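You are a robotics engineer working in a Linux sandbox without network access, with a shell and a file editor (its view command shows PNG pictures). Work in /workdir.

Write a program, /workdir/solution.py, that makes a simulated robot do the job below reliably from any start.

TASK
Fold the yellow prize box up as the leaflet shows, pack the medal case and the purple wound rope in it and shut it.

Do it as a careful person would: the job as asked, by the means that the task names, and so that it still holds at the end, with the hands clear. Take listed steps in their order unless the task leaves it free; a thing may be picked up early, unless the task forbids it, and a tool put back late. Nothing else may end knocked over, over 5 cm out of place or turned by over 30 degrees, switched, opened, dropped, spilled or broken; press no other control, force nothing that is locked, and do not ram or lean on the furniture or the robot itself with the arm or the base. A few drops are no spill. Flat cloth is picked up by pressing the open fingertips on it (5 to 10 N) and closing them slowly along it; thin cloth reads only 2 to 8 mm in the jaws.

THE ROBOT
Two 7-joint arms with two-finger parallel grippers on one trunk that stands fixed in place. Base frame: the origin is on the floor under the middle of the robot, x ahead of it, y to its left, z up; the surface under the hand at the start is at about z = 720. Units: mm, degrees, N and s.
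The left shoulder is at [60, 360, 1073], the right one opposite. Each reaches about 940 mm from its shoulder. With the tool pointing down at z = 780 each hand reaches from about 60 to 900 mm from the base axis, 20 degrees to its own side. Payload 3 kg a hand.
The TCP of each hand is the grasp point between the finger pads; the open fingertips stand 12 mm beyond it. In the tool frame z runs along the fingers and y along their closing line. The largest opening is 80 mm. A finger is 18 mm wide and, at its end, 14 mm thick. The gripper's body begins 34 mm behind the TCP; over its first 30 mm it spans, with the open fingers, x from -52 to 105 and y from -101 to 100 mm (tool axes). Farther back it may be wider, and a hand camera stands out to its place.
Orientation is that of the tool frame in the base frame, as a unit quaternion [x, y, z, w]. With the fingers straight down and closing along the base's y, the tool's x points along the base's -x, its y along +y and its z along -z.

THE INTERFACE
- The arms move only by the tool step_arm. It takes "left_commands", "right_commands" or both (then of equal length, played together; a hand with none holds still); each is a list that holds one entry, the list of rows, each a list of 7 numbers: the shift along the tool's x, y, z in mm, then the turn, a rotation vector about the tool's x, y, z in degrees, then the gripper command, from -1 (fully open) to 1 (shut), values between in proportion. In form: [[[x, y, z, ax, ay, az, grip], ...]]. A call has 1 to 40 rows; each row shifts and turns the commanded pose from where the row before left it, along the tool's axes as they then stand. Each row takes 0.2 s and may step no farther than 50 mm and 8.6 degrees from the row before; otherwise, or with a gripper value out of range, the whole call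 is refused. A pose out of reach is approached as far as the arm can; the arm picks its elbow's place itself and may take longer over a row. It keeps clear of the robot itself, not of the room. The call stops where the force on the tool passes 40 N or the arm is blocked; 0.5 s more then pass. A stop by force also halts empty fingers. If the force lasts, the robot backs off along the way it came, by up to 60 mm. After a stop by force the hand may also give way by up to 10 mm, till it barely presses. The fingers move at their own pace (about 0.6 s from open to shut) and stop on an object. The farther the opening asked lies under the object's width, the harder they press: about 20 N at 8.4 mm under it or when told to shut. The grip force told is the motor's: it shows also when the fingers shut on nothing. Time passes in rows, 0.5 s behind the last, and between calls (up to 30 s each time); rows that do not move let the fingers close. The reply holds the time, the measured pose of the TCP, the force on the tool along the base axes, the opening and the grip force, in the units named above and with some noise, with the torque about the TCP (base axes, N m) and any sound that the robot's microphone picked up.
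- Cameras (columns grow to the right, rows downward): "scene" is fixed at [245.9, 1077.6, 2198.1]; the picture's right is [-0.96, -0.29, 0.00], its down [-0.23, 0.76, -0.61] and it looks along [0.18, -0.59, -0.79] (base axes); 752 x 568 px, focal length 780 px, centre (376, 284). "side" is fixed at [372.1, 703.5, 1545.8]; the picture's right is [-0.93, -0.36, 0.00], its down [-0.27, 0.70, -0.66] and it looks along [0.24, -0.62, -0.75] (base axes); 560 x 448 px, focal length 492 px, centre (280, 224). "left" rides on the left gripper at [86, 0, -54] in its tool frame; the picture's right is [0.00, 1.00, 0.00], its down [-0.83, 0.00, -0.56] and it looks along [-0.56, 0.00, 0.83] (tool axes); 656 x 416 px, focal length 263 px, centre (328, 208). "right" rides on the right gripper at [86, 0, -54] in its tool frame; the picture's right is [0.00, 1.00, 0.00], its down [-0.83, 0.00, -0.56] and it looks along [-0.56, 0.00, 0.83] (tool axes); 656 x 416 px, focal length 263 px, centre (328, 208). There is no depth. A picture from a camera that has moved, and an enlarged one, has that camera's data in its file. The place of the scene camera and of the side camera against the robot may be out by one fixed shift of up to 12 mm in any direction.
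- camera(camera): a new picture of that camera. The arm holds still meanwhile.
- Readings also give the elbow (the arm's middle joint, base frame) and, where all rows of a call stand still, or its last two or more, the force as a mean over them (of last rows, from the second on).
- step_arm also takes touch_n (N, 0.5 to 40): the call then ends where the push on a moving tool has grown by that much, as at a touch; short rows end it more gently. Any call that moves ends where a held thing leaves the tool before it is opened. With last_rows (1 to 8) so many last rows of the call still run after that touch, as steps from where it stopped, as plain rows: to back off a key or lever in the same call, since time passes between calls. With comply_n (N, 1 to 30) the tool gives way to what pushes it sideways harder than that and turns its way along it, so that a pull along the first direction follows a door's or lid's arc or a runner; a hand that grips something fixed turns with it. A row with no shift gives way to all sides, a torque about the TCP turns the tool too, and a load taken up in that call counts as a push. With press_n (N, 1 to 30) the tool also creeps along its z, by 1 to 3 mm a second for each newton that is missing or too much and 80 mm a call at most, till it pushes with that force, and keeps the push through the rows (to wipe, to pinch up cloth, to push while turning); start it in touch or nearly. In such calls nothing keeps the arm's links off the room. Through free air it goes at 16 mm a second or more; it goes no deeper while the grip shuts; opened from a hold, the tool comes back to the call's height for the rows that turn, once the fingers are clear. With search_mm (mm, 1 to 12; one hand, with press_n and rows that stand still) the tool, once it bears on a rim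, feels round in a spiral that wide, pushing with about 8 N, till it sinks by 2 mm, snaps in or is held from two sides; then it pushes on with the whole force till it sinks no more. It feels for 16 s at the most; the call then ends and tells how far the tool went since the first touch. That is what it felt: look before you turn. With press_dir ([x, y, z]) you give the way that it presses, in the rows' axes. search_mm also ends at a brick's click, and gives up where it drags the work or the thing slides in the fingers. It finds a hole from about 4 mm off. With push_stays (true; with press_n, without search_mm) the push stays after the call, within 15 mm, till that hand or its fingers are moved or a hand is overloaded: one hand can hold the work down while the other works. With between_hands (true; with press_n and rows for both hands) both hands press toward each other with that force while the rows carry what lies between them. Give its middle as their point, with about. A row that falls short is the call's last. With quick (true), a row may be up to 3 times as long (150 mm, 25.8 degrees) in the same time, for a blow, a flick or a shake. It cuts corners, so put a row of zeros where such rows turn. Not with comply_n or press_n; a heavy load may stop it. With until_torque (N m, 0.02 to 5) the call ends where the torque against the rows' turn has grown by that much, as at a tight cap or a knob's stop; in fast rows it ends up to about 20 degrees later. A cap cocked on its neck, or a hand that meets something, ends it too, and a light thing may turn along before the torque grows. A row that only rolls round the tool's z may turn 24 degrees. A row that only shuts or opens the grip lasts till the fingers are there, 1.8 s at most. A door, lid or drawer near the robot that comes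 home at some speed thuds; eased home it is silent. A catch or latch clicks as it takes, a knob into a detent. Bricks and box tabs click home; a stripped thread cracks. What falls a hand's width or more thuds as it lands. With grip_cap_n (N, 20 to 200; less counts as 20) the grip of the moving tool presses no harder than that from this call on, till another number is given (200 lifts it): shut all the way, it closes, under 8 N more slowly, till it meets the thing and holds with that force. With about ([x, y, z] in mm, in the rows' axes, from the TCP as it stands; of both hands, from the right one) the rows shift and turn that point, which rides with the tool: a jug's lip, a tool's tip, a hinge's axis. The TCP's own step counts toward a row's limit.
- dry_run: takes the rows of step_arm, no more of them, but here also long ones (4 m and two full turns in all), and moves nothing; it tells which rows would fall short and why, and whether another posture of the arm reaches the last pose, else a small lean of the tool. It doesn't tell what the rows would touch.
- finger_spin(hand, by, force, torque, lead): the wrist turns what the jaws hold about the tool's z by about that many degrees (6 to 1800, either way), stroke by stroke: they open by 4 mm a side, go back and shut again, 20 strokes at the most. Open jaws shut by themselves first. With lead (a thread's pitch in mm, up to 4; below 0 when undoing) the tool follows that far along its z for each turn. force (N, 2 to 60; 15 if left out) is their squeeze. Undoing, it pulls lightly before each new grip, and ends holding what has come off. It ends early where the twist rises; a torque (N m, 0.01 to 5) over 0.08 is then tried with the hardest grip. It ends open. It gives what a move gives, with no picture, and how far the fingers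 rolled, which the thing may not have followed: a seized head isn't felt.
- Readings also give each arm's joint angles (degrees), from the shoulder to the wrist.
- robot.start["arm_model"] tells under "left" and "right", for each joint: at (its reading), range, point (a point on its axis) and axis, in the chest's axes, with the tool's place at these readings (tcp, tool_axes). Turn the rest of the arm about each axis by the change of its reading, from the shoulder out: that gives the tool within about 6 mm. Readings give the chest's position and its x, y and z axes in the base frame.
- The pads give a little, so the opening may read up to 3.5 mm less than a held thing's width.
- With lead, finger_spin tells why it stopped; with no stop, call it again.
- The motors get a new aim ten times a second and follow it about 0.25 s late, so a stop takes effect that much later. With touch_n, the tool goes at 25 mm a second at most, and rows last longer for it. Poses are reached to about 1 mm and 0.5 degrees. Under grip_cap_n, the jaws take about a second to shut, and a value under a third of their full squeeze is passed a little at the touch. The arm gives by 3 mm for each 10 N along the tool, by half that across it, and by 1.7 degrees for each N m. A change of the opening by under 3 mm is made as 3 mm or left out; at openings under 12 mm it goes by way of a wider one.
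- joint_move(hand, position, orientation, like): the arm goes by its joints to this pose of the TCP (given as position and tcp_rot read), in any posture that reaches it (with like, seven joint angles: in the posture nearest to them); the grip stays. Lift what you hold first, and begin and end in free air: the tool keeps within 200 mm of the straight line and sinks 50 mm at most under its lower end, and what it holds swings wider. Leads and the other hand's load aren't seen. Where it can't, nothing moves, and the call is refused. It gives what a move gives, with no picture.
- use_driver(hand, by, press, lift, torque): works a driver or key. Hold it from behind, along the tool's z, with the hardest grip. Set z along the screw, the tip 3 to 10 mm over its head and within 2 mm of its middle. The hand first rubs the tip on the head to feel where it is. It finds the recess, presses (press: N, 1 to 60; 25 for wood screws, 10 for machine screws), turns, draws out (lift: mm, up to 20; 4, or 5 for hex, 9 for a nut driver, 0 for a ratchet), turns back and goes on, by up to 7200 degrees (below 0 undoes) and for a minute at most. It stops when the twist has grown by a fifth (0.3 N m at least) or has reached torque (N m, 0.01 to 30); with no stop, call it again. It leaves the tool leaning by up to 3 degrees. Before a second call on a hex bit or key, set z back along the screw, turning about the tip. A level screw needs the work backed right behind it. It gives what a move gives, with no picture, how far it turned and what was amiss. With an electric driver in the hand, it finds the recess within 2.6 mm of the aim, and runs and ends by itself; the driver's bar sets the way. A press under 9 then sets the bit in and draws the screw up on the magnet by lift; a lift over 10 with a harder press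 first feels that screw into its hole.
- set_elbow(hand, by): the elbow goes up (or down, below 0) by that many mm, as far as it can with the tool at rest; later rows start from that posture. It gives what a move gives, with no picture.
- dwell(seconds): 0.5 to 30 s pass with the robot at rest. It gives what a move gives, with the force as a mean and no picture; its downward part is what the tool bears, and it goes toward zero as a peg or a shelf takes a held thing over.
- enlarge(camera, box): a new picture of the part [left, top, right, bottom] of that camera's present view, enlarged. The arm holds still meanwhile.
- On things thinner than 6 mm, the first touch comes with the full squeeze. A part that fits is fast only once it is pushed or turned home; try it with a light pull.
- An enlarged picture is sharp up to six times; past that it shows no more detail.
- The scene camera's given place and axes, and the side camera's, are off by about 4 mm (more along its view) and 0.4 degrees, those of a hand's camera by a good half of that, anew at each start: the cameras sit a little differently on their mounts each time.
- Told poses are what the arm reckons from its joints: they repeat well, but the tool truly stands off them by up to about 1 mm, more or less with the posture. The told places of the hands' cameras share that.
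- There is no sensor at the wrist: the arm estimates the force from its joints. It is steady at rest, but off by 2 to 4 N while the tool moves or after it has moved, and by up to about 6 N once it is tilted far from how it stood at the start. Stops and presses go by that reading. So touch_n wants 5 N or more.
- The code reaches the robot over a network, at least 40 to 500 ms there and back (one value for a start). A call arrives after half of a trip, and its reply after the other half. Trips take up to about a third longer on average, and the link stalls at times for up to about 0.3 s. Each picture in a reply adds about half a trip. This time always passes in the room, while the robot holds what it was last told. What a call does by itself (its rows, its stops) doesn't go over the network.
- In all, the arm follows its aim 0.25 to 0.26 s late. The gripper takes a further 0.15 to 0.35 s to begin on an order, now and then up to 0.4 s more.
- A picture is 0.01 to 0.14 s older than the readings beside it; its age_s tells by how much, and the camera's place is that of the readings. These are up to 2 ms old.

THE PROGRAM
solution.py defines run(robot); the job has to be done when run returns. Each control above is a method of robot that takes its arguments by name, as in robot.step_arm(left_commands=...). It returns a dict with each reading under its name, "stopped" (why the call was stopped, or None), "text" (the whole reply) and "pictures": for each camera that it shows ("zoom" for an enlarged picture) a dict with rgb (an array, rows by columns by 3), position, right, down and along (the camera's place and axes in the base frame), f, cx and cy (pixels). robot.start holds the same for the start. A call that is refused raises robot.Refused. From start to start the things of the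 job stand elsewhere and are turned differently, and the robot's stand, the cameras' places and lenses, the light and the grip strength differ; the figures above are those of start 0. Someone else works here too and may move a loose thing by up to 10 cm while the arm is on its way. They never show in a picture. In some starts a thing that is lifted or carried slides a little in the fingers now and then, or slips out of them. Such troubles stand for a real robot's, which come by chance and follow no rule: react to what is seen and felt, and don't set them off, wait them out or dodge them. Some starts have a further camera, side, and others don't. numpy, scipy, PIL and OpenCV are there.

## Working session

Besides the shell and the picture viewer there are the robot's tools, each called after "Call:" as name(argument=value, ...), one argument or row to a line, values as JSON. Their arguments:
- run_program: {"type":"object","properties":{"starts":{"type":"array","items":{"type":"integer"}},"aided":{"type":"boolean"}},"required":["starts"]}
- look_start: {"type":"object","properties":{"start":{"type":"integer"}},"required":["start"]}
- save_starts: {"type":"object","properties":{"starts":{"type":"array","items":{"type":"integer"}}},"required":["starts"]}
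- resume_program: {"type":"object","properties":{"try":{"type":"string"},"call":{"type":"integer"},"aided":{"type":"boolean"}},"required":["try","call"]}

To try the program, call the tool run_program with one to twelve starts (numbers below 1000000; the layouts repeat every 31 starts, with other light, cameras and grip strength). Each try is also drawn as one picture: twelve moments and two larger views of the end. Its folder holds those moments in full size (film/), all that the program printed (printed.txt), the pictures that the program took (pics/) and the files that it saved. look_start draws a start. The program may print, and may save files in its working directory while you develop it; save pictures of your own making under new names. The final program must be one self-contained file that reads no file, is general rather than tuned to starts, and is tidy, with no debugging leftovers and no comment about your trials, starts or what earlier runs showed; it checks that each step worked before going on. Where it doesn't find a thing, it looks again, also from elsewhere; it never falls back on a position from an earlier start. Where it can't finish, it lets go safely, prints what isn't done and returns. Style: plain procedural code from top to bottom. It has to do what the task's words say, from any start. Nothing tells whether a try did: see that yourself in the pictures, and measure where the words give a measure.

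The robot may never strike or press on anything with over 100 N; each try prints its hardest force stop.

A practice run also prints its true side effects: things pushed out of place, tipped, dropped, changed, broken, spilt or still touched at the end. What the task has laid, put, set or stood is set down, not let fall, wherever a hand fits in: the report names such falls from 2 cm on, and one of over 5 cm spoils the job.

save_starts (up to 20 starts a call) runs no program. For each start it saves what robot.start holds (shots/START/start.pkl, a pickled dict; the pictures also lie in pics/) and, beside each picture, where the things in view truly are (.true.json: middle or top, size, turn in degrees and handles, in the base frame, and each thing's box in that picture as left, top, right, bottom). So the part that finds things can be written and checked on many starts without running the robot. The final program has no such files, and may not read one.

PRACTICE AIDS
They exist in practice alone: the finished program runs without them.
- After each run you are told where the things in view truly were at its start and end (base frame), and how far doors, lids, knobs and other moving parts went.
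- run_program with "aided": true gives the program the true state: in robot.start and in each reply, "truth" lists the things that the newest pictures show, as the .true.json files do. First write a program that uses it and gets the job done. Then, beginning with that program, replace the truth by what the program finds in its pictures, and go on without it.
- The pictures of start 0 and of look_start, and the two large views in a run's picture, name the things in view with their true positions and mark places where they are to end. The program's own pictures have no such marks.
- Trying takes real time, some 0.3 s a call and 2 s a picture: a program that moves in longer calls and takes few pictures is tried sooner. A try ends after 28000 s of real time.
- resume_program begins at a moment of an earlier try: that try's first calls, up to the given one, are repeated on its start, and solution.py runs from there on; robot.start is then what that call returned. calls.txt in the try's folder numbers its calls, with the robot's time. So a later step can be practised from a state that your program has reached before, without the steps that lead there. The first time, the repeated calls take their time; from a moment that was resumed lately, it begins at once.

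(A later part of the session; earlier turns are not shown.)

View /workdir/pics/chk_b.png

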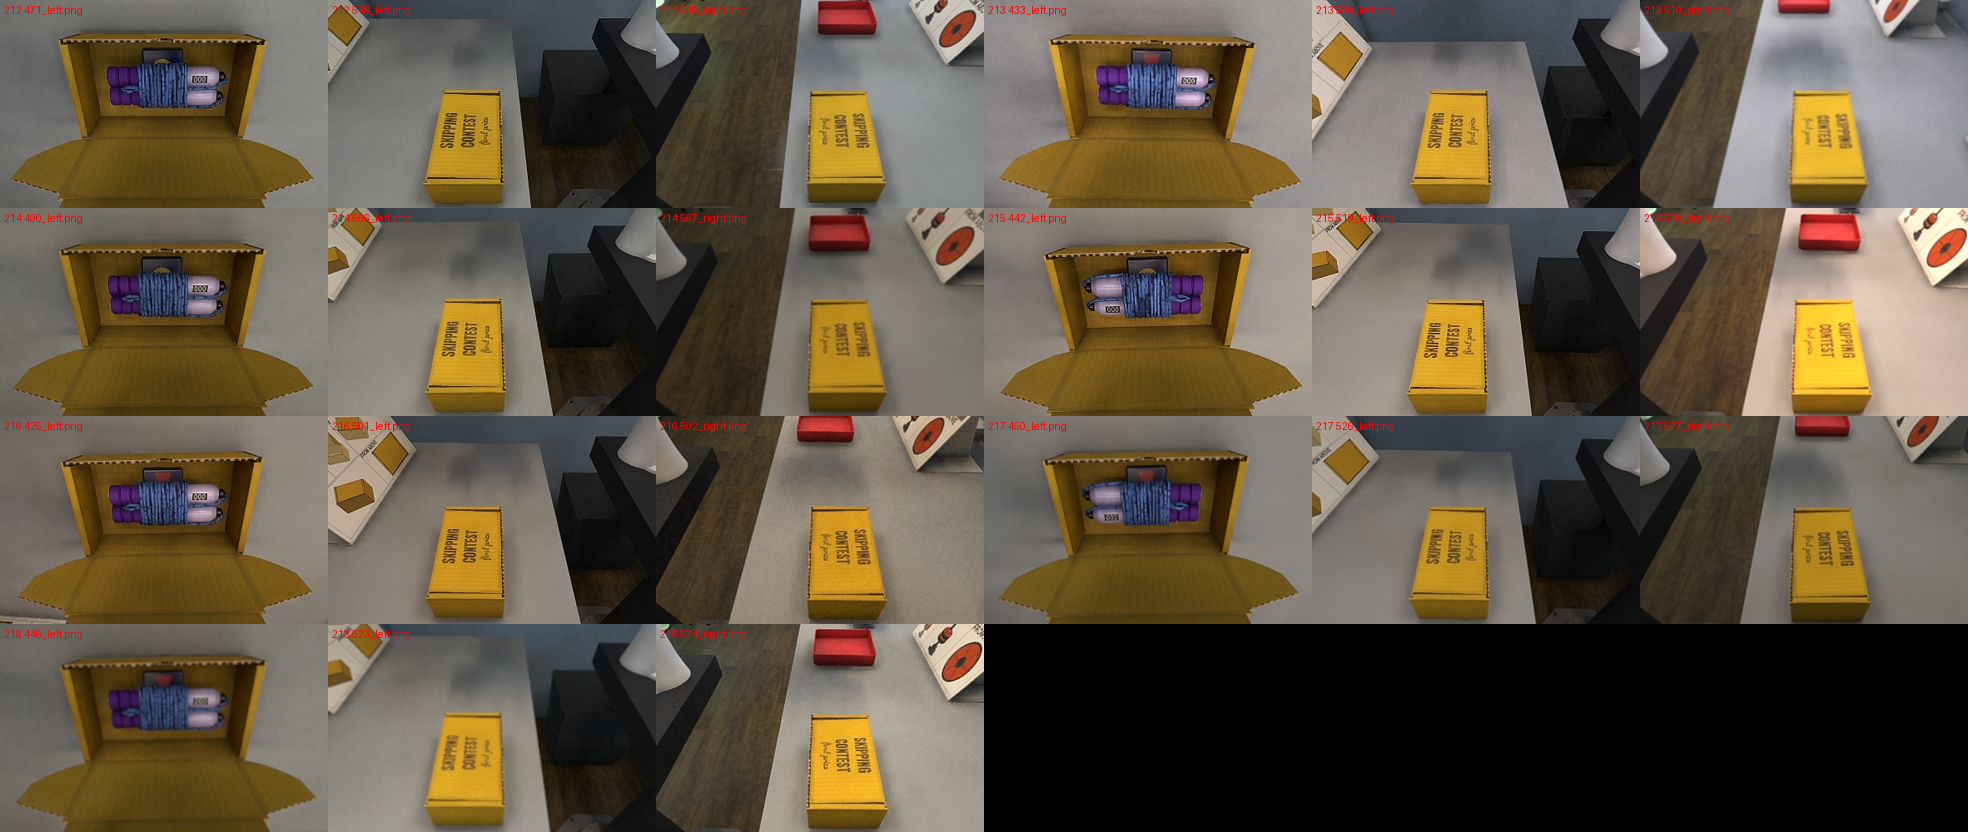

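Call:
run_program(
  starts=[219,220,221,222,223,224,225,226,227,228,229,230],
  aided=false,
)

```text
start 219: the program ran to its end; ended at 977 s after 430 calls; force stops 0; side effects: none; picture: runs/130_start219/film.png
truly, at the start (base frame, mm): yellow prize box middle [454.0, -65.0, 721.0], turned -101.0 degrees; medal case middle [587.0, -337.0, 728.0], turned 144.0 degrees; yellow prize box inside top [458.0, -65.0, 723.0], turned -101.0 degrees; purple wound rope middle [543.0, 310.0, 736.0], turned -158.0 degrees; yellow prize box right inner wall middle [414.0, -271.0, 721.0], turned to 0.0 degrees (shut 90.0, open 0.0); yellow prize box right wall top middle [421.0, -235.0, 721.0], turned to 0.0 degrees (shut 90.0, open 0.0); yellow prize box right outer wall middle [428.0, -199.0, 721.0], turned to -0.0 degrees (shut 90.0, open 0.0); yellow prize box right back ear middle [516.0, -204.0, 721.0], turned to 0.0 degrees (shut 90.0, open 0.0); yellow prize box left inner wall middle [494.0, 142.0, 721.0], turned to 0.0 degrees (shut 90.0, open 0.0); yellow prize box left back ear middle [564.0, 41.0, 721.0], turned to 0.0 degrees (shut 90.0, open 0.0); yellow prize box left lid wing middle [649.0, 17.0, 721.0], turned to 0.0 degrees (shut 90.0, open 0.0); yellow prize box left wall top middle [487.0, 106.0, 721.0], turned to 0.0 degrees (shut 90.0, open 0.0); yellow prize box left outer wall middle [480.0, 70.0, 721.0], turned to -0.0 degrees (shut 90.0, open 0.0); yellow prize box right front ear middle [344.0, -170.0, 721.0], turned to -0.0 degrees (shut 90.0, open 0.0); yellow prize box right lid wing middle [605.0, -213.0, 721.0], turned to 0.0 degrees (shut 90.0, open 0.0); yellow prize box back wall middle [542.0, -82.0, 721.0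], turned to -0.0 degrees (shut 90.0, open 0.0)
truly, at the end (base frame, mm): yellow prize box middle [537.0, 44.0, 721.0], turned -89.0 degrees; medal case middle [531.0, 44.0, 731.0], turned 91.0 degrees; yellow prize box inside top [541.0, 44.0, 723.0], turned -89.0 degrees; purple wound rope middle [537.0, 39.0, 756.0], turned -178.0 degrees; yellow prize box right wall top middle [539.0, -56.0, 788.0], turned to 93.0 degrees (shut 90.0, open 0.0); yellow prize box left wall top middle [535.0, 144.0, 788.0], turned to 92.1 degrees (shut 90.0, open 0.0); yellow prize box right outer wall middle [539.0, -59.0, 755.0], turned to 89.6 degrees (shut 90.0, open 0.0); yellow prize box right front ear middle [507.0, -56.0, 754.0], turned to 89.7 degrees (shut 90.0, open 0.0); yellow prize box left outer wall middle [535.0, 148.0, 755.0], turned to 89.6 degrees (shut 90.0, open 0.0); yellow prize box left front ear middle [504.0, 144.0, 754.0], turned to 89.5 degrees (shut 90.0, open 0.0); yellow prize box right lid wing middle [540.0, -45.0, 762.0], turned to 96.7 degrees (shut 90.0, open 0.0); yellow prize box left lid wing middle [537.0, 133.0, 762.0], turned to 97.2 degrees (shut 90.0, open 0.0); yellow prize box right inner wall middle [539.0, -52.0, 755.0], turned to 86.4 degrees (shut 90.0, open 0.0); yellow prize box left inner wall middle [535.0, 140.0, 755.0], turned to 87.3 degrees (shut 90.0, open 0.0); yellow prize box right back ear middle [569.0, -56.0, 753.0], turned to 89.6 degrees (shut 90.0, open 0.0); yellow prize box left back ear middle [566.0, 145.0, 753.0], turned to 89.5 degrees (shut 90.0, open 0.0)
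truly, parts that move: yellow prize box right inner wall turns from 90 (shut) to 0 (open) degrees: 0 at the start, -0.1 to 115.6 on the way, 86.4 at the end; yellow prize box right wall top turns from 90 (shut) to 0 (open) degrees: 0 at the start, 0 to 97.8 on the way, 93 at the end; yellow prize box right outer wall turns from 90 (shut) to 0 (open) degrees: -0 at the start, -0 to 90.4 on the way, 89.6 at the end; yellow prize box right back ear turns from 90 (shut) to 0 (open) degrees: 0 at the start, 0 to 156.9 on the way, 89.6 at the end; yellow prize box left inner wall turns from 90 (shut) to 0 (open) degrees: 0 at the start, 0 to 114 on the way, 87.3 at the end; yellow prize box left back ear turns from 90 (shut) to 0 (open) degrees: 0 at the start, 0 to 157.2 on the way, 89.5 at the end; yellow prize box left lid wing turns from 90 (shut) to 0 (open) degrees: 0 at the start, -2.6 to 170.2 on the way, 97.2 at the end; yellow prize box left wall top turns from 90 (shut) to 0 (open) degrees: 0 at the start, 0 to 98 on the way, 92.1 at the end

start 220: the program ran to its end; ended at 870 s after 418 calls; force stops 0; side effects: none; picture: runs/130_start220/film.png
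truly, at the start (base frame, mm): yellow prize box middle [580.0, 79.0, 721.0], turned 72.0 degrees; medal case middle [727.0, -309.0, 728.0], turned 147.0 degrees; yellow prize box inside top [576.0, 80.0, 723.0], turned 72.0 degrees; purple wound rope middle [748.0, 313.0, 736.0], turned 99.0 degrees; yellow prize box right lid wing middle [447.0, 244.0, 721.0], turned to 0.0 degrees (shut 90.0, open 0.0); yellow prize box right back ear middle [534.0, 224.0, 721.0], turned to 0.0 degrees (shut 90.0, open 0.0); yellow prize box lid middle [412.0, 132.0, 721.0], turned to -0.0 degrees (shut 90.0, open 0.0); yellow prize box back wall middle [495.0, 106.0, 721.0], turned to -0.0 degrees (shut 90.0, open 0.0); yellow prize box right outer wall middle [621.0, 210.0, 721.0], turned to -0.0 degrees (shut 90.0, open 0.0); yellow prize box right wall top middle [633.0, 245.0, 721.0], turned to 0.0 degrees (shut 90.0, open 0.0); yellow prize box tuck flap middle [332.0, 158.0, 721.0], turned to -0.0 degrees (shut 90.0, open 0.0); yellow prize box right inner wall middle [644.0, 279.0, 721.0], turned to 0.0 degrees (shut 90.0, open 0.0); yellow prize box left inner wall middle [517.0, -121.0, 721.0], turned to 0.0 degrees (shut 90.0, open 0.0); yellow prize box left wall top middle [528.0, -87.0, 721.0], turned to 0.0 degrees (shut 90.0, open 0.0); yellow prize box left outer wall middle [539.0, -52.0, 721.0], turned to -0.0 degrees (shut 90.0, open 0.0); yellow prize box left front ear middle [626.0, -66.0, 721.0], turned to -0.0 degrees (shut 90.0, open 0.0)
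truly, at the end (base frame, mm): yellow prize box middle [537.0, 44.0, 721.0], turned -89.0 degrees; yellow prize box inside top [541.0, 44.0, 723.0], turned -89.0 degrees; purple wound rope middle [537.0, 50.0, 756.0], turned 1.0 degrees; yellow prize box left wall top middle [536.0, 144.0, 788.0], turned to 92.7 degrees (shut 90.0, open 0.0); yellow prize box right wall top middle [538.0, -56.0, 788.0], turned to 92.9 degrees (shut 90.0, open 0.0); yellow prize box left front ear middle [505.0, 144.0, 754.0], turned to 89.5 degrees (shut 90.0, open 0.0); yellow prize box left outer wall middle [536.0, 148.0, 755.0], turned to 89.6 degrees (shut 90.0, open 0.0); yellow prize box right front ear middle [507.0, -56.0, 754.0], turned to 89.5 degrees (shut 90.0, open 0.0); yellow prize box right outer wall middle [538.0, -59.0, 755.0], turned to 89.6 degrees (shut 90.0, open 0.0); yellow prize box left lid wing middle [538.0, 134.0, 762.0], turned to 95.8 degrees (shut 90.0, open 0.0); yellow prize box right lid wing middle [540.0, -45.0, 762.0], turned to 96.3 degrees (shut 90.0, open 0.0); yellow prize box left inner wall middle [536.0, 141.0, 755.0], turned to 86.7 degrees (shut 90.0, open 0.0); yellow prize box right inner wall middle [538.0, -52.0, 755.0], turned to 86.5 degrees (shut 90.0, open 0.0); yellow prize box left back ear middle [566.0, 145.0, 753.0], turned to 89.5 degrees (shut 90.0, open 0.0); yellow prize box right back ear middle [568.0, -56.0, 753.0], turned to 89.5 degrees (shut 90.0, open 0.0); yellow prize box lid middle [537.0, 44.0, 786.0], turned to 91.4 degrees (shut 90.0, open 0.0)
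truly, parts that move: yellow prize box right lid wing turns from 90 (shut) to 0 (open) degrees: 0 at the start, 0 to 169 on the way, 96.3 at the end; yellow prize box right back ear turns from 90 (shut) to 0 (open) degrees: 0 at the start, 0 to 155.9 on the way, 89.5 at the end; yellow prize box lid turns from 90 (shut) to 0 (open) degrees: -0 at the start, -2.9 to 91.4 on the way, 91.4 at the end; yellow prize box back wall turns from 90 (shut) to 0 (open) degrees: -0 at the start, -0.1 to 91.1 on the way, 91 at the end; yellow prize box right outer wall turns from 90 (shut) to 0 (open) degrees: -0 at the start, -0 to 90.4 on the way, 89.6 at the end; yellow prize box right wall top turns from 90 (shut) to 0 (open) degrees: 0 at the start, -0.1 to 94 on the way, 92.9 at the end; yellow prize box tuck flap turns from 90 (shut) to 0 (open) degrees: -0 at the start, -0 to 112.7 on the way, 88.2 at the end; yellow prize box right inner wall turns from 90 (shut) to 0 (open) degrees: 0 at the start, -0.1 to 113.5 on the way, 86.5 at the end

start 221: the program ran to its end; ended at 1080 s after 464 calls; force stops 4, the hardest at 40 N; side effects: none; picture: runs/130_start221/film.png
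truly, at the start (base frame, mm): yellow prize box middle [597.0, 123.0, 721.0], turned -69.0 degrees; medal case middle [560.0, -224.0, 728.0], turned 50.0 degrees; yellow prize box inside top [601.0, 125.0, 723.0], turned -69.0 degrees; purple wound rope middle [585.0, 511.0, 736.0], turned -64.0 degrees; yellow prize box right inner wall middle [674.0, -73.0, 721.0], turned to 0.0 degrees (shut 90.0, open 0.0); yellow prize box right wall top middle [661.0, -39.0, 721.0], turned to 0.0 degrees (shut 90.0, open 0.0); yellow prize box right front ear middle [561.0, -25.0, 721.0], turned to -0.0 degrees (shut 90.0, open 0.0); yellow prize box right outer wall middle [647.0, -5.0, 721.0], turned to -0.0 degrees (shut 90.0, open 0.0); yellow prize box left inner wall middle [521.0, 319.0, 721.0], turned to 0.0 degrees (shut 90.0, open 0.0); yellow prize box right back ear middle [724.0, 39.0, 721.0], turned to 0.0 degrees (shut 90.0, open 0.0); yellow prize box left wall top middle [534.0, 285.0, 721.0], turned to 0.0 degrees (shut 90.0, open 0.0); yellow prize box left outer wall middle [547.0, 251.0, 721.0], turned to -0.0 degrees (shut 90.0, open 0.0); yellow prize box left back ear middle [634.0, 271.0, 721.0], turned to 0.0 degrees (shut 90.0, open 0.0); leaflet middle [943.0, -159.0, 853.0], turned -97.0 degrees; yellow prize box front wall middle [515.0, 91.0, 721.0], turned to 0.0 degrees (shut 90.0, open 0.0); yellow prize box left lid wing middle [719.0, 296.0, 721.0], turned to 0.0 degrees (shut 90.0, open 0.0)
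truly, at the end (base frame, mm): yellow prize box middle [538.0, 45.0, 721.0], turned -89.0 degrees; medal case middle [531.0, 45.0, 731.0], turned 91.0 degrees; yellow prize box inside top [542.0, 45.0, 723.0], turned -89.0 degrees; purple wound rope middle [538.0, 51.0, 756.0], turned 1.0 degrees; yellow prize box right wall top middle [540.0, -55.0, 788.0], turned to 92.5 degrees (shut 90.0, open 0.0); yellow prize box left wall top middle [536.0, 145.0, 788.0], turned to 92.5 degrees (shut 90.0, open 0.0); yellow prize box right outer wall middle [540.0, -59.0, 755.0], turned to 89.6 degrees (shut 90.0, open 0.0); yellow prize box right front ear middle [508.0, -56.0, 754.0], turned to 89.8 degrees (shut 90.0, open 0.0); yellow prize box left front ear middle [504.0, 144.0, 754.0], turned to 89.5 degrees (shut 90.0, open 0.0); yellow prize box left outer wall middle [536.0, 148.0, 755.0], turned to 89.6 degrees (shut 90.0, open 0.0); yellow prize box right lid wing middle [541.0, -45.0, 762.0], turned to 95.6 degrees (shut 90.0, open 0.0); yellow prize box left lid wing middle [537.0, 135.0, 762.0], turned to 95.0 degrees (shut 90.0, open 0.0); yellow prize box right inner wall middle [540.0, -52.0, 755.0], turned to 86.9 degrees (shut 90.0, open 0.0); yellow prize box left inner wall middle [536.0, 141.0, 755.0], turned to 86.9 degrees (shut 90.0, open 0.0); yellow prize box right back ear middle [570.0, -55.0, 753.0], turned to 89.7 degrees (shut 90.0, open 0.0); yellow prize box left back ear middle [566.0, 146.0, 753.0], turned to 89.5 degrees (shut 90.0, open 0.0)
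truly, parts that move: yellow prize box right inner wall turns from 90 (shut) to 0 (open) degrees: 0 at the start, -0.2 to 118.6 on the way, 86.9 at the end; yellow prize box right wall top turns from 90 (shut) to 0 (open) degrees: 0 at the start, -0.2 to 93.5 on the way, 92.5 at the end; yellow prize box right front ear turns from 90 (shut) to 0 (open) degrees: -0 at the start, -42 to 159.1 on the way, 89.8 at the end; yellow prize box right outer wall turns from 90 (shut) to 0 (open) degrees: -0 at the start, -0 to 90.4 on the way, 89.6 at the end; yellow prize box left inner wall turns from 90 (shut) to 0 (open) degrees: 0 at the start, 0 to 115.2 on the way, 86.9 at the end; yellow prize box right back ear turns from 90 (shut) to 0 (open) degrees: 0 at the start, 0 to 156.9 on the way, 89.7 at the end; yellow prize box left wall top turns from 90 (shut) to 0 (open) degrees: 0 at the start, 0 to 98 on the way, 92.5 at the end; yellow prize box left outer wall turns from 90 (shut) to 0 (open) degrees: -0 at the start, -0.1 to 90.4 on the way, 89.6 at the end

start 222: the program ran to its end; ended at 1017 s after 499 calls; force stops 1, the hardest at 40 N; side effects: none; picture: runs/130_start222/film.png
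truly, at the start (base frame, mm): yellow prize box middle [612.0, 18.0, 721.0], turned -167.0 degrees; medal case middle [530.0, -450.0, 728.0], turned -75.0 degrees; yellow prize box inside top [613.0, 14.0, 723.0], turned -167.0 degrees; purple wound rope middle [539.0, 349.0, 736.0], turned -166.0 degrees; yellow prize box right lid wing middle [538.0, -180.0, 721.0], turned to 0.0 degrees (shut 90.0, open 0.0); yellow prize box front wall middle [592.0, 105.0, 721.0], turned to 0.0 degrees (shut 90.0, open 0.0); yellow prize box tuck flap middle [670.0, -235.0, 721.0], turned to -0.0 degrees (shut 90.0, open 0.0); yellow prize box lid middle [651.0, -154.0, 721.0], turned to -0.0 degrees (shut 90.0, open 0.0); yellow prize box left front ear middle [714.0, 131.0, 721.0], turned to -0.0 degrees (shut 90.0, open 0.0); yellow prize box right back ear middle [510.0, -95.0, 721.0], turned to 0.0 degrees (shut 90.0, open 0.0); yellow prize box right front ear middle [471.0, 76.0, 721.0], turned to -0.0 degrees (shut 90.0, open 0.0); yellow prize box back wall middle [632.0, -69.0, 721.0], turned to -0.0 degrees (shut 90.0, open 0.0); yellow prize box right outer wall middle [478.0, -13.0, 721.0], turned to -0.0 degrees (shut 90.0, open 0.0); yellow prize box right wall top middle [442.0, -21.0, 721.0], turned to -0.0 degrees (shut 90.0, open 0.0); yellow prize box left lid wing middle [765.0, -128.0, 721.0], turned to 0.0 degrees (shut 90.0, open 0.0); yellow prize box left outer wall middle [745.0, 49.0, 721.0], turned to -0.0 degrees (shut 90.0, open 0.0)
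truly, at the end (base frame, mm): yellow prize box middle [536.0, 43.0, 721.0], turned -88.0 degrees; medal case middle [529.0, 43.0, 731.0], turned -88.0 degrees; yellow prize box inside top [540.0, 43.0, 723.0], turned -88.0 degrees; purple wound rope middle [535.0, 48.0, 756.0], turned 2.0 degrees; yellow prize box right wall top middle [539.0, -57.0, 788.0], turned to 92.2 degrees (shut 90.0, open 0.0); yellow prize box left wall top middle [533.0, 143.0, 788.0], turned to 92.6 degrees (shut 90.0, open 0.0); yellow prize box right outer wall middle [539.0, -60.0, 755.0], turned to 89.6 degrees (shut 90.0, open 0.0); yellow prize box right front ear middle [508.0, -58.0, 754.0], turned to 89.7 degrees (shut 90.0, open 0.0); yellow prize box left front ear middle [502.0, 142.0, 754.0], turned to 89.5 degrees (shut 90.0, open 0.0); yellow prize box left outer wall middle [533.0, 147.0, 755.0], turned to 89.6 degrees (shut 90.0, open 0.0); yellow prize box right lid wing middle [541.0, -46.0, 762.0], turned to 96.9 degrees (shut 90.0, open 0.0); yellow prize box left lid wing middle [535.0, 132.0, 762.0], turned to 96.3 degrees (shut 90.0, open 0.0); yellow prize box right inner wall middle [539.0, -53.0, 755.0], turned to 87.2 degrees (shut 90.0, open 0.0); yellow prize box left inner wall middle [533.0, 140.0, 755.0], turned to 86.8 degrees (shut 90.0, open 0.0); yellow prize box right back ear middle [570.0, -56.0, 753.0], turned to 89.5 degrees (shut 90.0, open 0.0); yellow prize box left back ear middle [563.0, 144.0, 753.0], turned to 89.5 degrees (shut 90.0, open 0.0)
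truly, parts that move: yellow prize box right lid wing turns from 90 (shut) to 0 (open) degrees: 0 at the start, 0 to 170.1 on the way, 96.9 at the end; yellow prize box front wall turns from 90 (shut) to 0 (open) degrees: 0 at the start, 0 to 149.6 on the way, 89.3 at the end; yellow prize box tuck flap turns from 90 (shut) to 0 (open) degrees: -0 at the start, -0 to 114.7 on the way, 88.2 at the end; yellow prize box lid turns from 90 (shut) to 0 (open) degrees: -0 at the start, -2.6 to 91.4 on the way, 91.4 at the end; yellow prize box left front ear turns from 90 (shut) to 0 (open) degrees: -0 at the start, -38.6 to 164.1 on the way, 89.5 at the end; yellow prize box right back ear turns from 90 (shut) to 0 (open) degrees: 0 at the start, 0 to 155.3 on the way, 89.5 at the end; yellow prize box right front ear turns from 90 (shut) to 0 (open) degrees: -0 at the start, -38.6 to 160.8 on the way, 89.7 at the end; yellow prize box back wall turns from 90 (shut) to 0 (open) degrees: -0 at the start, -0.1 to 91.1 on the way, 91 at the end

start 223: the program ran to its end; ended at 976 s after 441 calls; force stops 2, the hardest at 40 N; side effects: none; picture: runs/130_start223/film.png
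truly, at the start (base frame, mm): yellow prize box middle [530.0, 9.0, 721.0], turned 64.0 degrees; medal case middle [493.0, -360.0, 728.0], turned 0.0 degrees; yellow prize box inside top [527.0, 11.0, 723.0], turned 64.0 degrees; purple wound rope middle [418.0, 333.0, 736.0], turned 134.0 degrees; yellow prize box right inner wall middle [624.0, 197.0, 721.0], turned to 0.0 degrees (shut 90.0, open 0.0); yellow prize box left front ear middle [553.0, -142.0, 721.0], turned to -0.0 degrees (shut 90.0, open 0.0); yellow prize box right wall top middle [608.0, 164.0, 721.0], turned to 0.0 degrees (shut 90.0, open 0.0); yellow prize box left inner wall middle [437.0, -179.0, 721.0], turned to 0.0 degrees (shut 90.0, open 0.0); yellow prize box right outer wall middle [591.0, 131.0, 721.0], turned to -0.0 degrees (shut 90.0, open 0.0); yellow prize box left wall top middle [453.0, -147.0, 721.0], turned to 0.0 degrees (shut 90.0, open 0.0); yellow prize box left outer wall middle [469.0, -114.0, 721.0], turned to -0.0 degrees (shut 90.0, open 0.0); yellow prize box right back ear middle [507.0, 159.0, 721.0], turned to 0.0 degrees (shut 90.0, open 0.0); yellow prize box right front ear middle [664.0, 81.0, 721.0], turned to -0.0 degrees (shut 90.0, open 0.0); leaflet middle [846.0, -327.0, 853.0], turned -82.0 degrees; leaflet middle [818.0, 510.0, 853.0], turned -90.0 degrees; yellow prize box right lid wing middle [424.0, 192.0, 721.0], turned to 0.0 degrees (shut 90.0, open 0.0)
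truly, at the end (base frame, mm): yellow prize box middle [538.0, 43.0, 721.0], turned -89.0 degrees; medal case middle [532.0, 42.0, 731.0], turned 90.0 degrees; yellow prize box inside top [542.0, 43.0, 723.0], turned -89.0 degrees; purple wound rope middle [538.0, 48.0, 756.0], turned -1.0 degrees; yellow prize box left wall top middle [537.0, 143.0, 788.0], turned to 92.3 degrees (shut 90.0, open 0.0); yellow prize box right wall top middle [539.0, -58.0, 788.0], turned to 91.2 degrees (shut 90.0, open 0.0); yellow prize box right front ear middle [508.0, -58.0, 754.0], turned to 89.7 degrees (shut 90.0, open 0.0); yellow prize box right outer wall middle [539.0, -61.0, 755.0], turned to 89.6 degrees (shut 90.0, open 0.0); yellow prize box left outer wall middle [537.0, 146.0, 755.0], turned to 89.6 degrees (shut 90.0, open 0.0); yellow prize box left front ear middle [506.0, 142.0, 754.0], turned to 89.5 degrees (shut 90.0, open 0.0); yellow prize box right lid wing middle [540.0, -47.0, 762.0], turned to 95.8 degrees (shut 90.0, open 0.0); yellow prize box left lid wing middle [539.0, 132.0, 762.0], turned to 97.1 degrees (shut 90.0, open 0.0); yellow prize box right inner wall middle [539.0, -54.0, 755.0], turned to 88.2 degrees (shut 90.0, open 0.0); yellow prize box left inner wall middle [537.0, 139.0, 755.0], turned to 87.1 degrees (shut 90.0, open 0.0); yellow prize box left back ear middle [567.0, 143.0, 753.0], turned to 89.5 degrees (shut 90.0, open 0.0); yellow prize box right back ear middle [569.0, -57.0, 753.0], turned to 89.5 degrees (shut 90.0, open 0.0)
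truly, parts that move: yellow prize box right inner wall turns from 90 (shut) to 0 (open) degrees: 0 at the start, -0.1 to 118.9 on the way, 88.2 at the end; yellow prize box left front ear turns from 90 (shut) to 0 (open) degrees: -0 at the start, -46.8 to 159.3 on the way, 89.5 at the end; yellow prize box right wall top turns from 90 (shut) to 0 (open) degrees: 0 at the start, -0.1 to 92.8 on the way, 91.2 at the end; yellow prize box left inner wall turns from 90 (shut) to 0 (open) degrees: 0 at the start, 0 to 113.3 on the way, 87.1 at the end; yellow prize box right outer wall turns from 90 (shut) to 0 (open) degrees: -0 at the start, -0 to 90.4 on the way, 89.6 at the end; yellow prize box left wall top turns from 90 (shut) to 0 (open) degrees: 0 at the start, 0 to 98.1 on the way, 92.3 at the end; yellow prize box left outer wall turns from 90 (shut) to 0 (open) degrees: -0 at the start, -0 to 90.4 on the way, 89.6 at the end; yellow prize box right back ear turns from 90 (shut) to 0 (open) degrees: 0 at the start, 0 to 155.4 on the way, 89.5 at the end

start 224: the program ran to its end; ended at 889 s after 445 calls; force stops 3, the hardest at 40 N; side effects: none; picture: runs/130_start224/film.png
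truly, at the start (base frame, mm): yellow prize box middle [554.0, 107.0, 721.0], turned -77.0 degrees; medal case middle [763.0, -182.0, 728.0], turned -120.0 degrees; yellow prize box inside top [558.0, 108.0, 723.0], turned -77.0 degrees; purple wound rope middle [578.0, 473.0, 736.0], turned -109.0 degrees; yellow prize box right inner wall middle [602.0, -97.0, 721.0], turned to 0.0 degrees (shut 90.0, open 0.0); yellow prize box right wall top middle [594.0, -62.0, 721.0], turned to 0.0 degrees (shut 90.0, open 0.0); yellow prize box left inner wall middle [507.0, 312.0, 721.0], turned to 0.0 degrees (shut 90.0, open 0.0); yellow prize box left wall top middle [515.0, 277.0, 721.0], turned to 0.0 degrees (shut 90.0, open 0.0); yellow prize box right outer wall middle [585.0, -26.0, 721.0], turned to -0.0 degrees (shut 90.0, open 0.0); yellow prize box left back ear middle [612.0, 248.0, 721.0], turned to 0.0 degrees (shut 90.0, open 0.0); yellow prize box left outer wall middle [524.0, 241.0, 721.0], turned to -0.0 degrees (shut 90.0, open 0.0); yellow prize box right back ear middle [668.0, 6.0, 721.0], turned to 0.0 degrees (shut 90.0, open 0.0); yellow prize box right front ear middle [497.0, -34.0, 721.0], turned to -0.0 degrees (shut 90.0, open 0.0); yellow prize box left lid wing middle [700.0, 261.0, 721.0], turned to 0.0 degrees (shut 90.0, open 0.0); yellow prize box right lid wing middle [753.0, 33.0, 721.0], turned to 0.0 degrees (shut 90.0, open 0.0); yellow prize box left front ear middle [441.0, 209.0, 721.0], turned to -0.0 degrees (shut 90.0, open 0.0)
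truly, at the end (base frame, mm): yellow prize box middle [544.0, 41.0, 721.0], turned -90.0 degrees; medal case middle [536.0, 41.0, 731.0], turned -90.0 degrees; yellow prize box inside top [548.0, 41.0, 723.0], turned -90.0 degrees; purple wound rope middle [542.0, 35.0, 756.0], turned 180.0 degrees; yellow prize box left wall top middle [544.0, 141.0, 788.0], turned to 91.9 degrees (shut 90.0, open 0.0); yellow prize box right wall top middle [544.0, -59.0, 788.0], turned to 92.6 degrees (shut 90.0, open 0.0); yellow prize box left front ear middle [513.0, 141.0, 754.0], turned to 89.5 degrees (shut 90.0, open 0.0); yellow prize box left outer wall middle [544.0, 145.0, 755.0], turned to 89.6 degrees (shut 90.0, open 0.0); yellow prize box right front ear middle [513.0, -59.0, 754.0], turned to 89.7 degrees (shut 90.0, open 0.0); yellow prize box right outer wall middle [544.0, -62.0, 755.0], turned to 89.6 degrees (shut 90.0, open 0.0); yellow prize box left lid wing middle [546.0, 130.0, 762.0], turned to 96.2 degrees (shut 90.0, open 0.0); yellow prize box right lid wing middle [546.0, -48.0, 762.0], turned to 97.0 degrees (shut 90.0, open 0.0); yellow prize box left inner wall middle [544.0, 138.0, 755.0], turned to 87.4 degrees (shut 90.0, open 0.0); yellow prize box right inner wall middle [544.0, -55.0, 755.0], turned to 86.8 degrees (shut 90.0, open 0.0); yellow prize box left back ear middle [575.0, 141.0, 753.0], turned to 89.5 degrees (shut 90.0, open 0.0); yellow prize box right back ear middle [575.0, -59.0, 753.0], turned to 89.5 degrees (shut 90.0, open 0.0)
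truly, parts that move: yellow prize box right inner wall turns from 90 (shut) to 0 (open) degrees: 0 at the start, -0.2 to 114.8 on the way, 86.8 at the end; yellow prize box right wall top turns from 90 (shut) to 0 (open) degrees: 0 at the start, -0.1 to 93.6 on the way, 92.6 at the end; yellow prize box left inner wall turns from 90 (shut) to 0 (open) degrees: 0 at the start, 0 to 109.8 on the way, 87.4 at the end; yellow prize box left wall top turns from 90 (shut) to 0 (open) degrees: 0 at the start, 0 to 98 on the way, 91.9 at the end; yellow prize box right outer wall turns from 90 (shut) to 0 (open) degrees: -0 at the start, -0 to 90.4 on the way, 89.6 at the end; yellow prize box left back ear turns from 90 (shut) to 0 (open) degrees: 0 at the start, 0 to 156.1 on the way, 89.5 at the end; yellow prize box left outer wall turns from 90 (shut) to 0 (open) degrees: -0 at the start, -0 to 90.4 on the way, 89.6 at the end; yellow prize box right back ear turns from 90 (shut) to 0 (open) degrees: 0 at the start, 0 to 156.9 on the way, 89.5 at the end

start 225: the program ran to its end; ended at 879 s after 422 calls; force stops 1, the hardest at 40 N; side effects: none; picture: runs/130_start225/film.png
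truly, at the start (base frame, mm): yellow prize box middle [531.0, 133.0, 721.0], turned -61.0 degrees; medal case middle [538.0, -177.0, 728.0], turned 60.0 degrees; yellow prize box inside top [535.0, 135.0, 723.0], turned -61.0 degrees; purple wound rope middle [604.0, 458.0, 736.0], turned -146.0 degrees; yellow prize box left inner wall middle [429.0, 316.0, 721.0], turned to 0.0 degrees (shut 90.0, open 0.0); yellow prize box left wall top middle [447.0, 285.0, 721.0], turned to 0.0 degrees (shut 90.0, open 0.0); yellow prize box left outer wall middle [465.0, 253.0, 721.0], turned to -0.0 degrees (shut 90.0, open 0.0); yellow prize box left back ear middle [547.0, 284.0, 721.0], turned to 0.0 degrees (shut 90.0, open 0.0); yellow prize box left front ear middle [394.0, 199.0, 721.0], turned to -0.0 degrees (shut 90.0, open 0.0); yellow prize box left lid wing middle [628.0, 321.0, 721.0], turned to 0.0 degrees (shut 90.0, open 0.0); yellow prize box right front ear middle [516.0, -19.0, 721.0], turned to -0.0 degrees (shut 90.0, open 0.0); yellow prize box back wall middle [609.0, 176.0, 721.0], turned to -0.0 degrees (shut 90.0, open 0.0); yellow prize box front wall middle [454.0, 90.0, 721.0], turned to 0.0 degrees (shut 90.0, open 0.0); yellow prize box right outer wall middle [598.0, 13.0, 721.0], turned to -0.0 degrees (shut 90.0, open 0.0); yellow prize box right wall top middle [616.0, -19.0, 721.0], turned to 0.0 degrees (shut 90.0, open 0.0); yellow prize box right inner wall middle [634.0, -50.0, 721.0], turned to 0.0 degrees (shut 90.0, open 0.0)
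truly, at the end (base frame, mm): yellow prize box middle [539.0, 41.0, 721.0], turned -91.0 degrees; purple wound rope middle [537.0, 35.0, 756.0], turned 179.0 degrees; yellow prize box left wall top middle [541.0, 142.0, 788.0], turned to 92.2 degrees (shut 90.0, open 0.0); yellow prize box right wall top middle [538.0, -59.0, 788.0], turned to 91.1 degrees (shut 90.0, open 0.0); yellow prize box left front ear middle [510.0, 142.0, 754.0], turned to 89.5 degrees (shut 90.0, open 0.0); yellow prize box left outer wall middle [541.0, 145.0, 755.0], turned to 89.6 degrees (shut 90.0, open 0.0); yellow prize box right outer wall middle [538.0, -62.0, 755.0], turned to 89.6 degrees (shut 90.0, open 0.0); yellow prize box left lid wing middle [542.0, 131.0, 762.0], turned to 96.2 degrees (shut 90.0, open 0.0); yellow prize box right lid wing middle [540.0, -49.0, 762.0], turned to 94.9 degrees (shut 90.0, open 0.0); yellow prize box left inner wall middle [541.0, 138.0, 755.0], turned to 87.1 degrees (shut 90.0, open 0.0); yellow prize box right inner wall middle [538.0, -55.0, 755.0], turned to 88.3 degrees (shut 90.0, open 0.0); yellow prize box left back ear middle [571.0, 141.0, 753.0], turned to 89.5 degrees (shut 90.0, open 0.0); yellow prize box right back ear middle [568.0, -59.0, 753.0], turned to 89.5 degrees (shut 90.0, open 0.0); yellow prize box lid middle [540.0, 41.0, 786.0], turned to 91.5 degrees (shut 90.0, open 0.0); yellow prize box front wall middle [484.0, 42.0, 755.0], turned to 89.3 degrees (shut 90.0, open 0.0); yellow prize box tuck flap middle [487.0, 42.0, 754.0], turned to 88.1 degrees (shut 90.0, open 0.0)
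truly, parts that move: yellow prize box left inner wall turns from 90 (shut) to 0 (open) degrees: 0 at the start, 0 to 110.3 on the way, 87.1 at the end; yellow prize box left wall top turns from 90 (shut) to 0 (open) degrees: 0 at the start, 0 to 98.1 on the way, 92.2 at the end; yellow prize box left outer wall turns from 90 (shut) to 0 (open) degrees: -0 at the start, -0 to 90.4 on the way, 89.6 at the end; yellow prize box left back ear turns from 90 (shut) to 0 (open) degrees: 0 at the start, 0 to 157.8 on the way, 89.5 at the end; yellow prize box left front ear turns from 90 (shut) to 0 (open) degrees: -0 at the start, -36.2 to 162.7 on the way, 89.5 at the end; yellow prize box left lid wing turns from 90 (shut) to 0 (open) degrees: 0 at the start, -1.5 to 168.6 on the way, 96.2 at the end; yellow prize box right front ear turns from 90 (shut) to 0 (open) degrees: -0 at the start, -36.2 to 159.8 on the way, 89.7 at the end; yellow prize box back wall turns from 90 (shut) to 0 (open) degrees: -0 at the start, -0.3 to 91.1 on the way, 91 at the end

start 226: the program ran to its end; ended at 944 s after 463 calls; force stops 2, the hardest at 40 N; side effects: none; picture: runs/130_start226/film.png
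truly, at the start (base frame, mm): yellow prize box middle [480.0, 18.0, 721.0], turned -91.0 degrees; medal case middle [694.0, -211.0, 728.0], turned -100.0 degrees; yellow prize box inside top [484.0, 18.0, 723.0], turned -91.0 degrees; purple wound rope middle [642.0, 256.0, 736.0], turned 145.0 degrees; yellow prize box left inner wall middle [484.0, 228.0, 721.0], turned to 0.0 degrees (shut 90.0, open 0.0); yellow prize box left wall top middle [483.0, 192.0, 721.0], turned to 0.0 degrees (shut 90.0, open 0.0); yellow prize box left back ear middle [570.0, 141.0, 721.0], turned to 0.0 degrees (shut 90.0, open 0.0); yellow prize box left outer wall middle [483.0, 155.0, 721.0], turned to -0.0 degrees (shut 90.0, open 0.0); yellow prize box left lid wing middle [659.0, 132.0, 721.0], turned to 0.0 degrees (shut 90.0, open 0.0); yellow prize box right inner wall middle [477.0, -192.0, 721.0], turned to 0.0 degrees (shut 90.0, open 0.0); yellow prize box right wall top middle [478.0, -156.0, 721.0], turned to 0.0 degrees (shut 90.0, open 0.0); yellow prize box left front ear middle [395.0, 144.0, 721.0], turned to -0.0 degrees (shut 90.0, open 0.0); yellow prize box right back ear middle [566.0, -108.0, 721.0], turned to 0.0 degrees (shut 90.0, open 0.0); yellow prize box right lid wing middle [655.0, -102.0, 721.0], turned to 0.0 degrees (shut 90.0, open 0.0); yellow prize box right outer wall middle [478.0, -119.0, 721.0], turned to -0.0 degrees (shut 90.0, open 0.0); scrap tray middle [509.0, 620.0, 737.0], turned -90.0 degrees
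truly, at the end (base frame, mm): yellow prize box middle [538.0, 40.0, 721.0], turned -90.0 degrees; yellow prize box inside top [542.0, 40.0, 723.0], turned -90.0 degrees; purple wound rope middle [537.0, 46.0, 756.0], turned 0.0 degrees; yellow prize box left wall top middle [538.0, 141.0, 788.0], turned to 92.7 degrees (shut 90.0, open 0.0); yellow prize box right wall top middle [539.0, -60.0, 788.0], turned to 92.8 degrees (shut 90.0, open 0.0); yellow prize box left front ear middle [507.0, 140.0, 754.0], turned to 89.5 degrees (shut 90.0, open 0.0); yellow prize box left outer wall middle [538.0, 144.0, 755.0], turned to 89.6 degrees (shut 90.0, open 0.0); yellow prize box right front ear middle [508.0, -60.0, 754.0], turned to 89.5 degrees (shut 90.0, open 0.0); yellow prize box right outer wall middle [539.0, -63.0, 755.0], turned to 89.6 degrees (shut 90.0, open 0.0); yellow prize box left lid wing middle [540.0, 130.0, 762.0], turned to 94.9 degrees (shut 90.0, open 0.0); yellow prize box left inner wall middle [538.0, 137.0, 755.0], turned to 86.7 degrees (shut 90.0, open 0.0); yellow prize box right lid wing middle [540.0, -49.0, 762.0], turned to 96.0 degrees (shut 90.0, open 0.0); yellow prize box right inner wall middle [539.0, -56.0, 755.0], turned to 86.6 degrees (shut 90.0, open 0.0); yellow prize box left back ear middle [568.0, 141.0, 753.0], turned to 89.5 degrees (shut 90.0, open 0.0); yellow prize box right back ear middle [569.0, -60.0, 753.0], turned to 89.5 degrees (shut 90.0, open 0.0); yellow prize box lid middle [539.0, 40.0, 786.0], turned to 91.5 degrees (shut 90.0, open 0.0)
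truly, parts that move: yellow prize box left inner wall turns from 90 (shut) to 0 (open) degrees: 0 at the start, 0 to 119 on the way, 86.7 at the end; yellow prize box left wall top turns from 90 (shut) to 0 (open) degrees: 0 at the start, 0 to 98.1 on the way, 92.7 at the end; yellow prize box left back ear turns from 90 (shut) to 0 (open) degrees: 0 at the start, 0 to 156.6 on the way, 89.5 at the end; yellow prize box left outer wall turns from 90 (shut) to 0 (open) degrees: -0 at the start, -0.1 to 90.4 on the way, 89.6 at the end; yellow prize box left lid wing turns from 90 (shut) to 0 (open) degrees: 0 at the start, -1.8 to 168 on the way, 94.9 at the end; yellow prize box right inner wall turns from 90 (shut) to 0 (open) degrees: 0 at the start, -0.2 to 119.4 on the way, 86.6 at the end; yellow prize box right wall top turns from 90 (shut) to 0 (open) degrees: 0 at the start, 0 to 97.9 on the way, 92.8 at the end; yellow prize box left front ear turns from 90 (shut) to 0 (open) degrees: -0 at the start, -42.9 to 161 on the way, 89.5 at the end

start 227: the program ran to its end; ended at 941 s after 421 calls; force stops 0; side effects: none; picture: runs/130_start227/film.png
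truly, at the start (base frame, mm): yellow prize box middle [567.0, -110.0, 721.0], turned 56.0 degrees; medal case middle [716.0, -344.0, 728.0], turned 159.0 degrees; yellow prize box inside top [564.0, -108.0, 723.0], turned 56.0 degrees; purple wound rope middle [624.0, 254.0, 736.0], turned -28.0 degrees; yellow prize box right inner wall middle [686.0, 63.0, 721.0], turned to 0.0 degrees (shut 90.0, open 0.0); yellow prize box right wall top middle [665.0, 33.0, 721.0], turned to 0.0 degrees (shut 90.0, open 0.0); yellow prize box right back ear middle [565.0, 42.0, 721.0], turned to 0.0 degrees (shut 90.0, open 0.0); yellow prize box right outer wall middle [644.0, 3.0, 721.0], turned to -0.0 degrees (shut 90.0, open 0.0); yellow prize box right lid wing middle [487.0, 86.0, 721.0], turned to 0.0 degrees (shut 90.0, open 0.0); yellow prize box left front ear middle [569.0, -262.0, 721.0], turned to -0.0 degrees (shut 90.0, open 0.0); yellow prize box left wall top middle [469.0, -254.0, 721.0], turned to 0.0 degrees (shut 90.0, open 0.0); yellow prize box left inner wall middle [448.0, -284.0, 721.0], turned to 0.0 degrees (shut 90.0, open 0.0); yellow prize box left outer wall middle [490.0, -223.0, 721.0], turned to -0.0 degrees (shut 90.0, open 0.0); yellow prize box right front ear middle [710.0, -57.0, 721.0], turned to -0.0 degrees (shut 90.0, open 0.0); yellow prize box front wall middle [640.0, -160.0, 721.0], turned to 0.0 degrees (shut 90.0, open 0.0); leaflet middle [914.0, -342.0, 853.0], turned -92.0 degrees
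truly, at the end (base frame, mm): yellow prize box middle [539.0, 43.0, 721.0], turned -90.0 degrees; medal case middle [534.0, 43.0, 731.0], turned 90.0 degrees; yellow prize box inside top [543.0, 43.0, 723.0], turned -90.0 degrees; purple wound rope middle [538.0, 47.0, 756.0], turned -1.0 degrees; yellow prize box left wall top middle [539.0, 143.0, 788.0], turned to 92.0 degrees (shut 90.0, open 0.0); yellow prize box right wall top middle [538.0, -58.0, 788.0], turned to 93.0 degrees (shut 90.0, open 0.0); yellow prize box left front ear middle [508.0, 143.0, 754.0], turned to 89.5 degrees (shut 90.0, open 0.0); yellow prize box left outer wall middle [539.0, 146.0, 755.0], turned to 89.6 degrees (shut 90.0, open 0.0); yellow prize box right front ear middle [507.0, -57.0, 754.0], turned to 89.7 degrees (shut 90.0, open 0.0); yellow prize box right outer wall middle [538.0, -61.0, 755.0], turned to 89.6 degrees (shut 90.0, open 0.0); yellow prize box left lid wing middle [541.0, 132.0, 762.0], turned to 97.0 degrees (shut 90.0, open 0.0); yellow prize box right lid wing middle [540.0, -47.0, 762.0], turned to 96.2 degrees (shut 90.0, open 0.0); yellow prize box left inner wall middle [539.0, 139.0, 755.0], turned to 87.4 degrees (shut 90.0, open 0.0); yellow prize box right inner wall middle [538.0, -54.0, 755.0], turned to 86.4 degrees (shut 90.0, open 0.0); yellow prize box left back ear middle [570.0, 142.0, 753.0], turned to 89.5 degrees (shut 90.0, open 0.0); yellow prize box right back ear middle [568.0, -58.0, 753.0], turned to 89.5 degrees (shut 90.0, open 0.0)
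truly, parts that move: yellow prize box right inner wall turns from 90 (shut) to 0 (open) degrees: 0 at the start, -0.1 to 115 on the way, 86.4 at the end; yellow prize box right wall top turns from 90 (shut) to 0 (open) degrees: 0 at the start, -0.1 to 97.8 on the way, 93 at the end; yellow prize box right back ear turns from 90 (shut) to 0 (open) degrees: 0 at the start, 0 to 155.8 on the way, 89.5 at the end; yellow prize box right outer wall turns from 90 (shut) to 0 (open) degrees: -0 at the start, -0 to 90.4 on the way, 89.6 at the end; yellow prize box right lid wing turns from 90 (shut) to 0 (open) degrees: 0 at the start, -0.1 to 168.7 on the way, 96.2 at the end; yellow prize box left front ear turns from 90 (shut) to 0 (open) degrees: -0 at the start, -33.7 to 160.5 on the way, 89.5 at the end; yellow prize box left wall top turns from 90 (shut) to 0 (open) degrees: 0 at the start, 0 to 98 on the way, 92 at the end; yellow prize box left inner wall turns from 90 (shut) to 0 (open) degrees: 0 at the start, 0 to 114 on the way, 87.4 at the end

start 228: the program ran to its end; ended at 931 s after 436 calls; force stops 1, the hardest at 40 N; side effects: none; picture: runs/130_start228/film.png
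truly, at the start (base frame, mm): yellow prize box middle [551.0, 5.0, 721.0], turned -85.0 degrees; medal case middle [770.0, -211.0, 728.0], turned 178.0 degrees; yellow prize box inside top [555.0, 6.0, 723.0], turned -85.0 degrees; purple wound rope middle [530.0, 397.0, 736.0], turned -14.0 degrees; yellow prize box right inner wall middle [570.0, -204.0, 721.0], turned to 0.0 degrees (shut 90.0, open 0.0); yellow prize box right wall top middle [567.0, -168.0, 721.0], turned to 0.0 degrees (shut 90.0, open 0.0); yellow prize box left inner wall middle [531.0, 214.0, 721.0], turned to 0.0 degrees (shut 90.0, open 0.0); yellow prize box right outer wall middle [564.0, -131.0, 721.0], turned to -0.0 degrees (shut 90.0, open 0.0); yellow prize box left wall top middle [535.0, 178.0, 721.0], turned to 0.0 degrees (shut 90.0, open 0.0); yellow prize box right front ear middle [475.0, -127.0, 721.0], turned to -0.0 degrees (shut 90.0, open 0.0); yellow prize box right back ear middle [650.0, -111.0, 721.0], turned to 0.0 degrees (shut 90.0, open 0.0); yellow prize box left back ear middle [627.0, 137.0, 721.0], turned to 0.0 degrees (shut 90.0, open 0.0); yellow prize box left outer wall middle [538.0, 142.0, 721.0], turned to -0.0 degrees (shut 90.0, open 0.0); yellow prize box left lid wing middle [716.0, 138.0, 721.0], turned to 0.0 degrees (shut 90.0, open 0.0); yellow prize box left front ear middle [452.0, 121.0, 721.0], turned to -0.0 degrees (shut 90.0, open 0.0); yellow prize box right lid wing middle [737.0, -95.0, 721.0], turned to 0.0 degrees (shut 90.0, open 0.0)
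truly, at the end (base frame, mm): yellow prize box middle [536.0, 45.0, 721.0], turned -90.0 degrees; medal case middle [528.0, 45.0, 731.0], turned -90.0 degrees; yellow prize box inside top [540.0, 45.0, 723.0], turned -90.0 degrees; purple wound rope middle [538.0, 49.0, 756.0], turned 0.0 degrees; yellow prize box right wall top middle [537.0, -55.0, 788.0], turned to 91.9 degrees (shut 90.0, open 0.0); yellow prize box left wall top middle [536.0, 145.0, 788.0], turned to 92.5 degrees (shut 90.0, open 0.0); yellow prize box right outer wall middle [537.0, -59.0, 755.0], turned to 89.6 degrees (shut 90.0, open 0.0); yellow prize box right front ear middle [505.0, -55.0, 754.0], turned to 90.0 degrees (shut 90.0, open 0.0); yellow prize box left outer wall middle [536.0, 148.0, 755.0], turned to 89.6 degrees (shut 90.0, open 0.0); yellow prize box left front ear middle [505.0, 145.0, 754.0], turned to 89.5 degrees (shut 90.0, open 0.0); yellow prize box right lid wing middle [538.0, -45.0, 762.0], turned to 95.1 degrees (shut 90.0, open 0.0); yellow prize box left lid wing middle [538.0, 134.0, 762.0], turned to 95.7 degrees (shut 90.0, open 0.0); yellow prize box right inner wall middle [537.0, -52.0, 755.0], turned to 87.5 degrees (shut 90.0, open 0.0); yellow prize box left inner wall middle [536.0, 141.0, 755.0], turned to 86.9 degrees (shut 90.0, open 0.0); yellow prize box right back ear middle [567.0, -55.0, 753.0], turned to 89.9 degrees (shut 90.0, open 0.0); yellow prize box left back ear middle [566.0, 145.0, 753.0], turned to 89.5 degrees (shut 90.0, open 0.0)
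truly, parts that move: yellow prize box right inner wall turns from 90 (shut) to 0 (open) degrees: 0 at the start, -0.1 to 113 on the way, 87.5 at the end; yellow prize box right wall top turns from 90 (shut) to 0 (open) degrees: 0 at the start, -0.1 to 96.5 on the way, 91.9 at the end; yellow prize box left inner wall turns from 90 (shut) to 0 (open) degrees: 0 at the start, 0 to 111.2 on the way, 86.9 at the end; yellow prize box right outer wall turns from 90 (shut) to 0 (open) degrees: -0 at the start, -0 to 90.4 on the way, 89.6 at the end; yellow prize box left wall top turns from 90 (shut) to 0 (open) degrees: 0 at the start, 0 to 98 on the way, 92.5 at the end; yellow prize box right front ear turns from 90 (shut) to 0 (open) degrees: -0 at the start, -35.4 to 161.8 on the way, 90 at the end; yellow prize box right back ear turns from 90 (shut) to 0 (open) degrees: 0 at the start, 0 to 158.4 on the way, 89.9 at the end; yellow prize box left back ear turns from 90 (shut) to 0 (open) degrees: 0 at the start, 0 to 156.5 on the way, 89.5 at the end

start 229: the program ran to its end; ended at 987 s after 452 calls; force stops 1, the hardest at 40 N; side effects: none; picture: runs/130_start229/film.png
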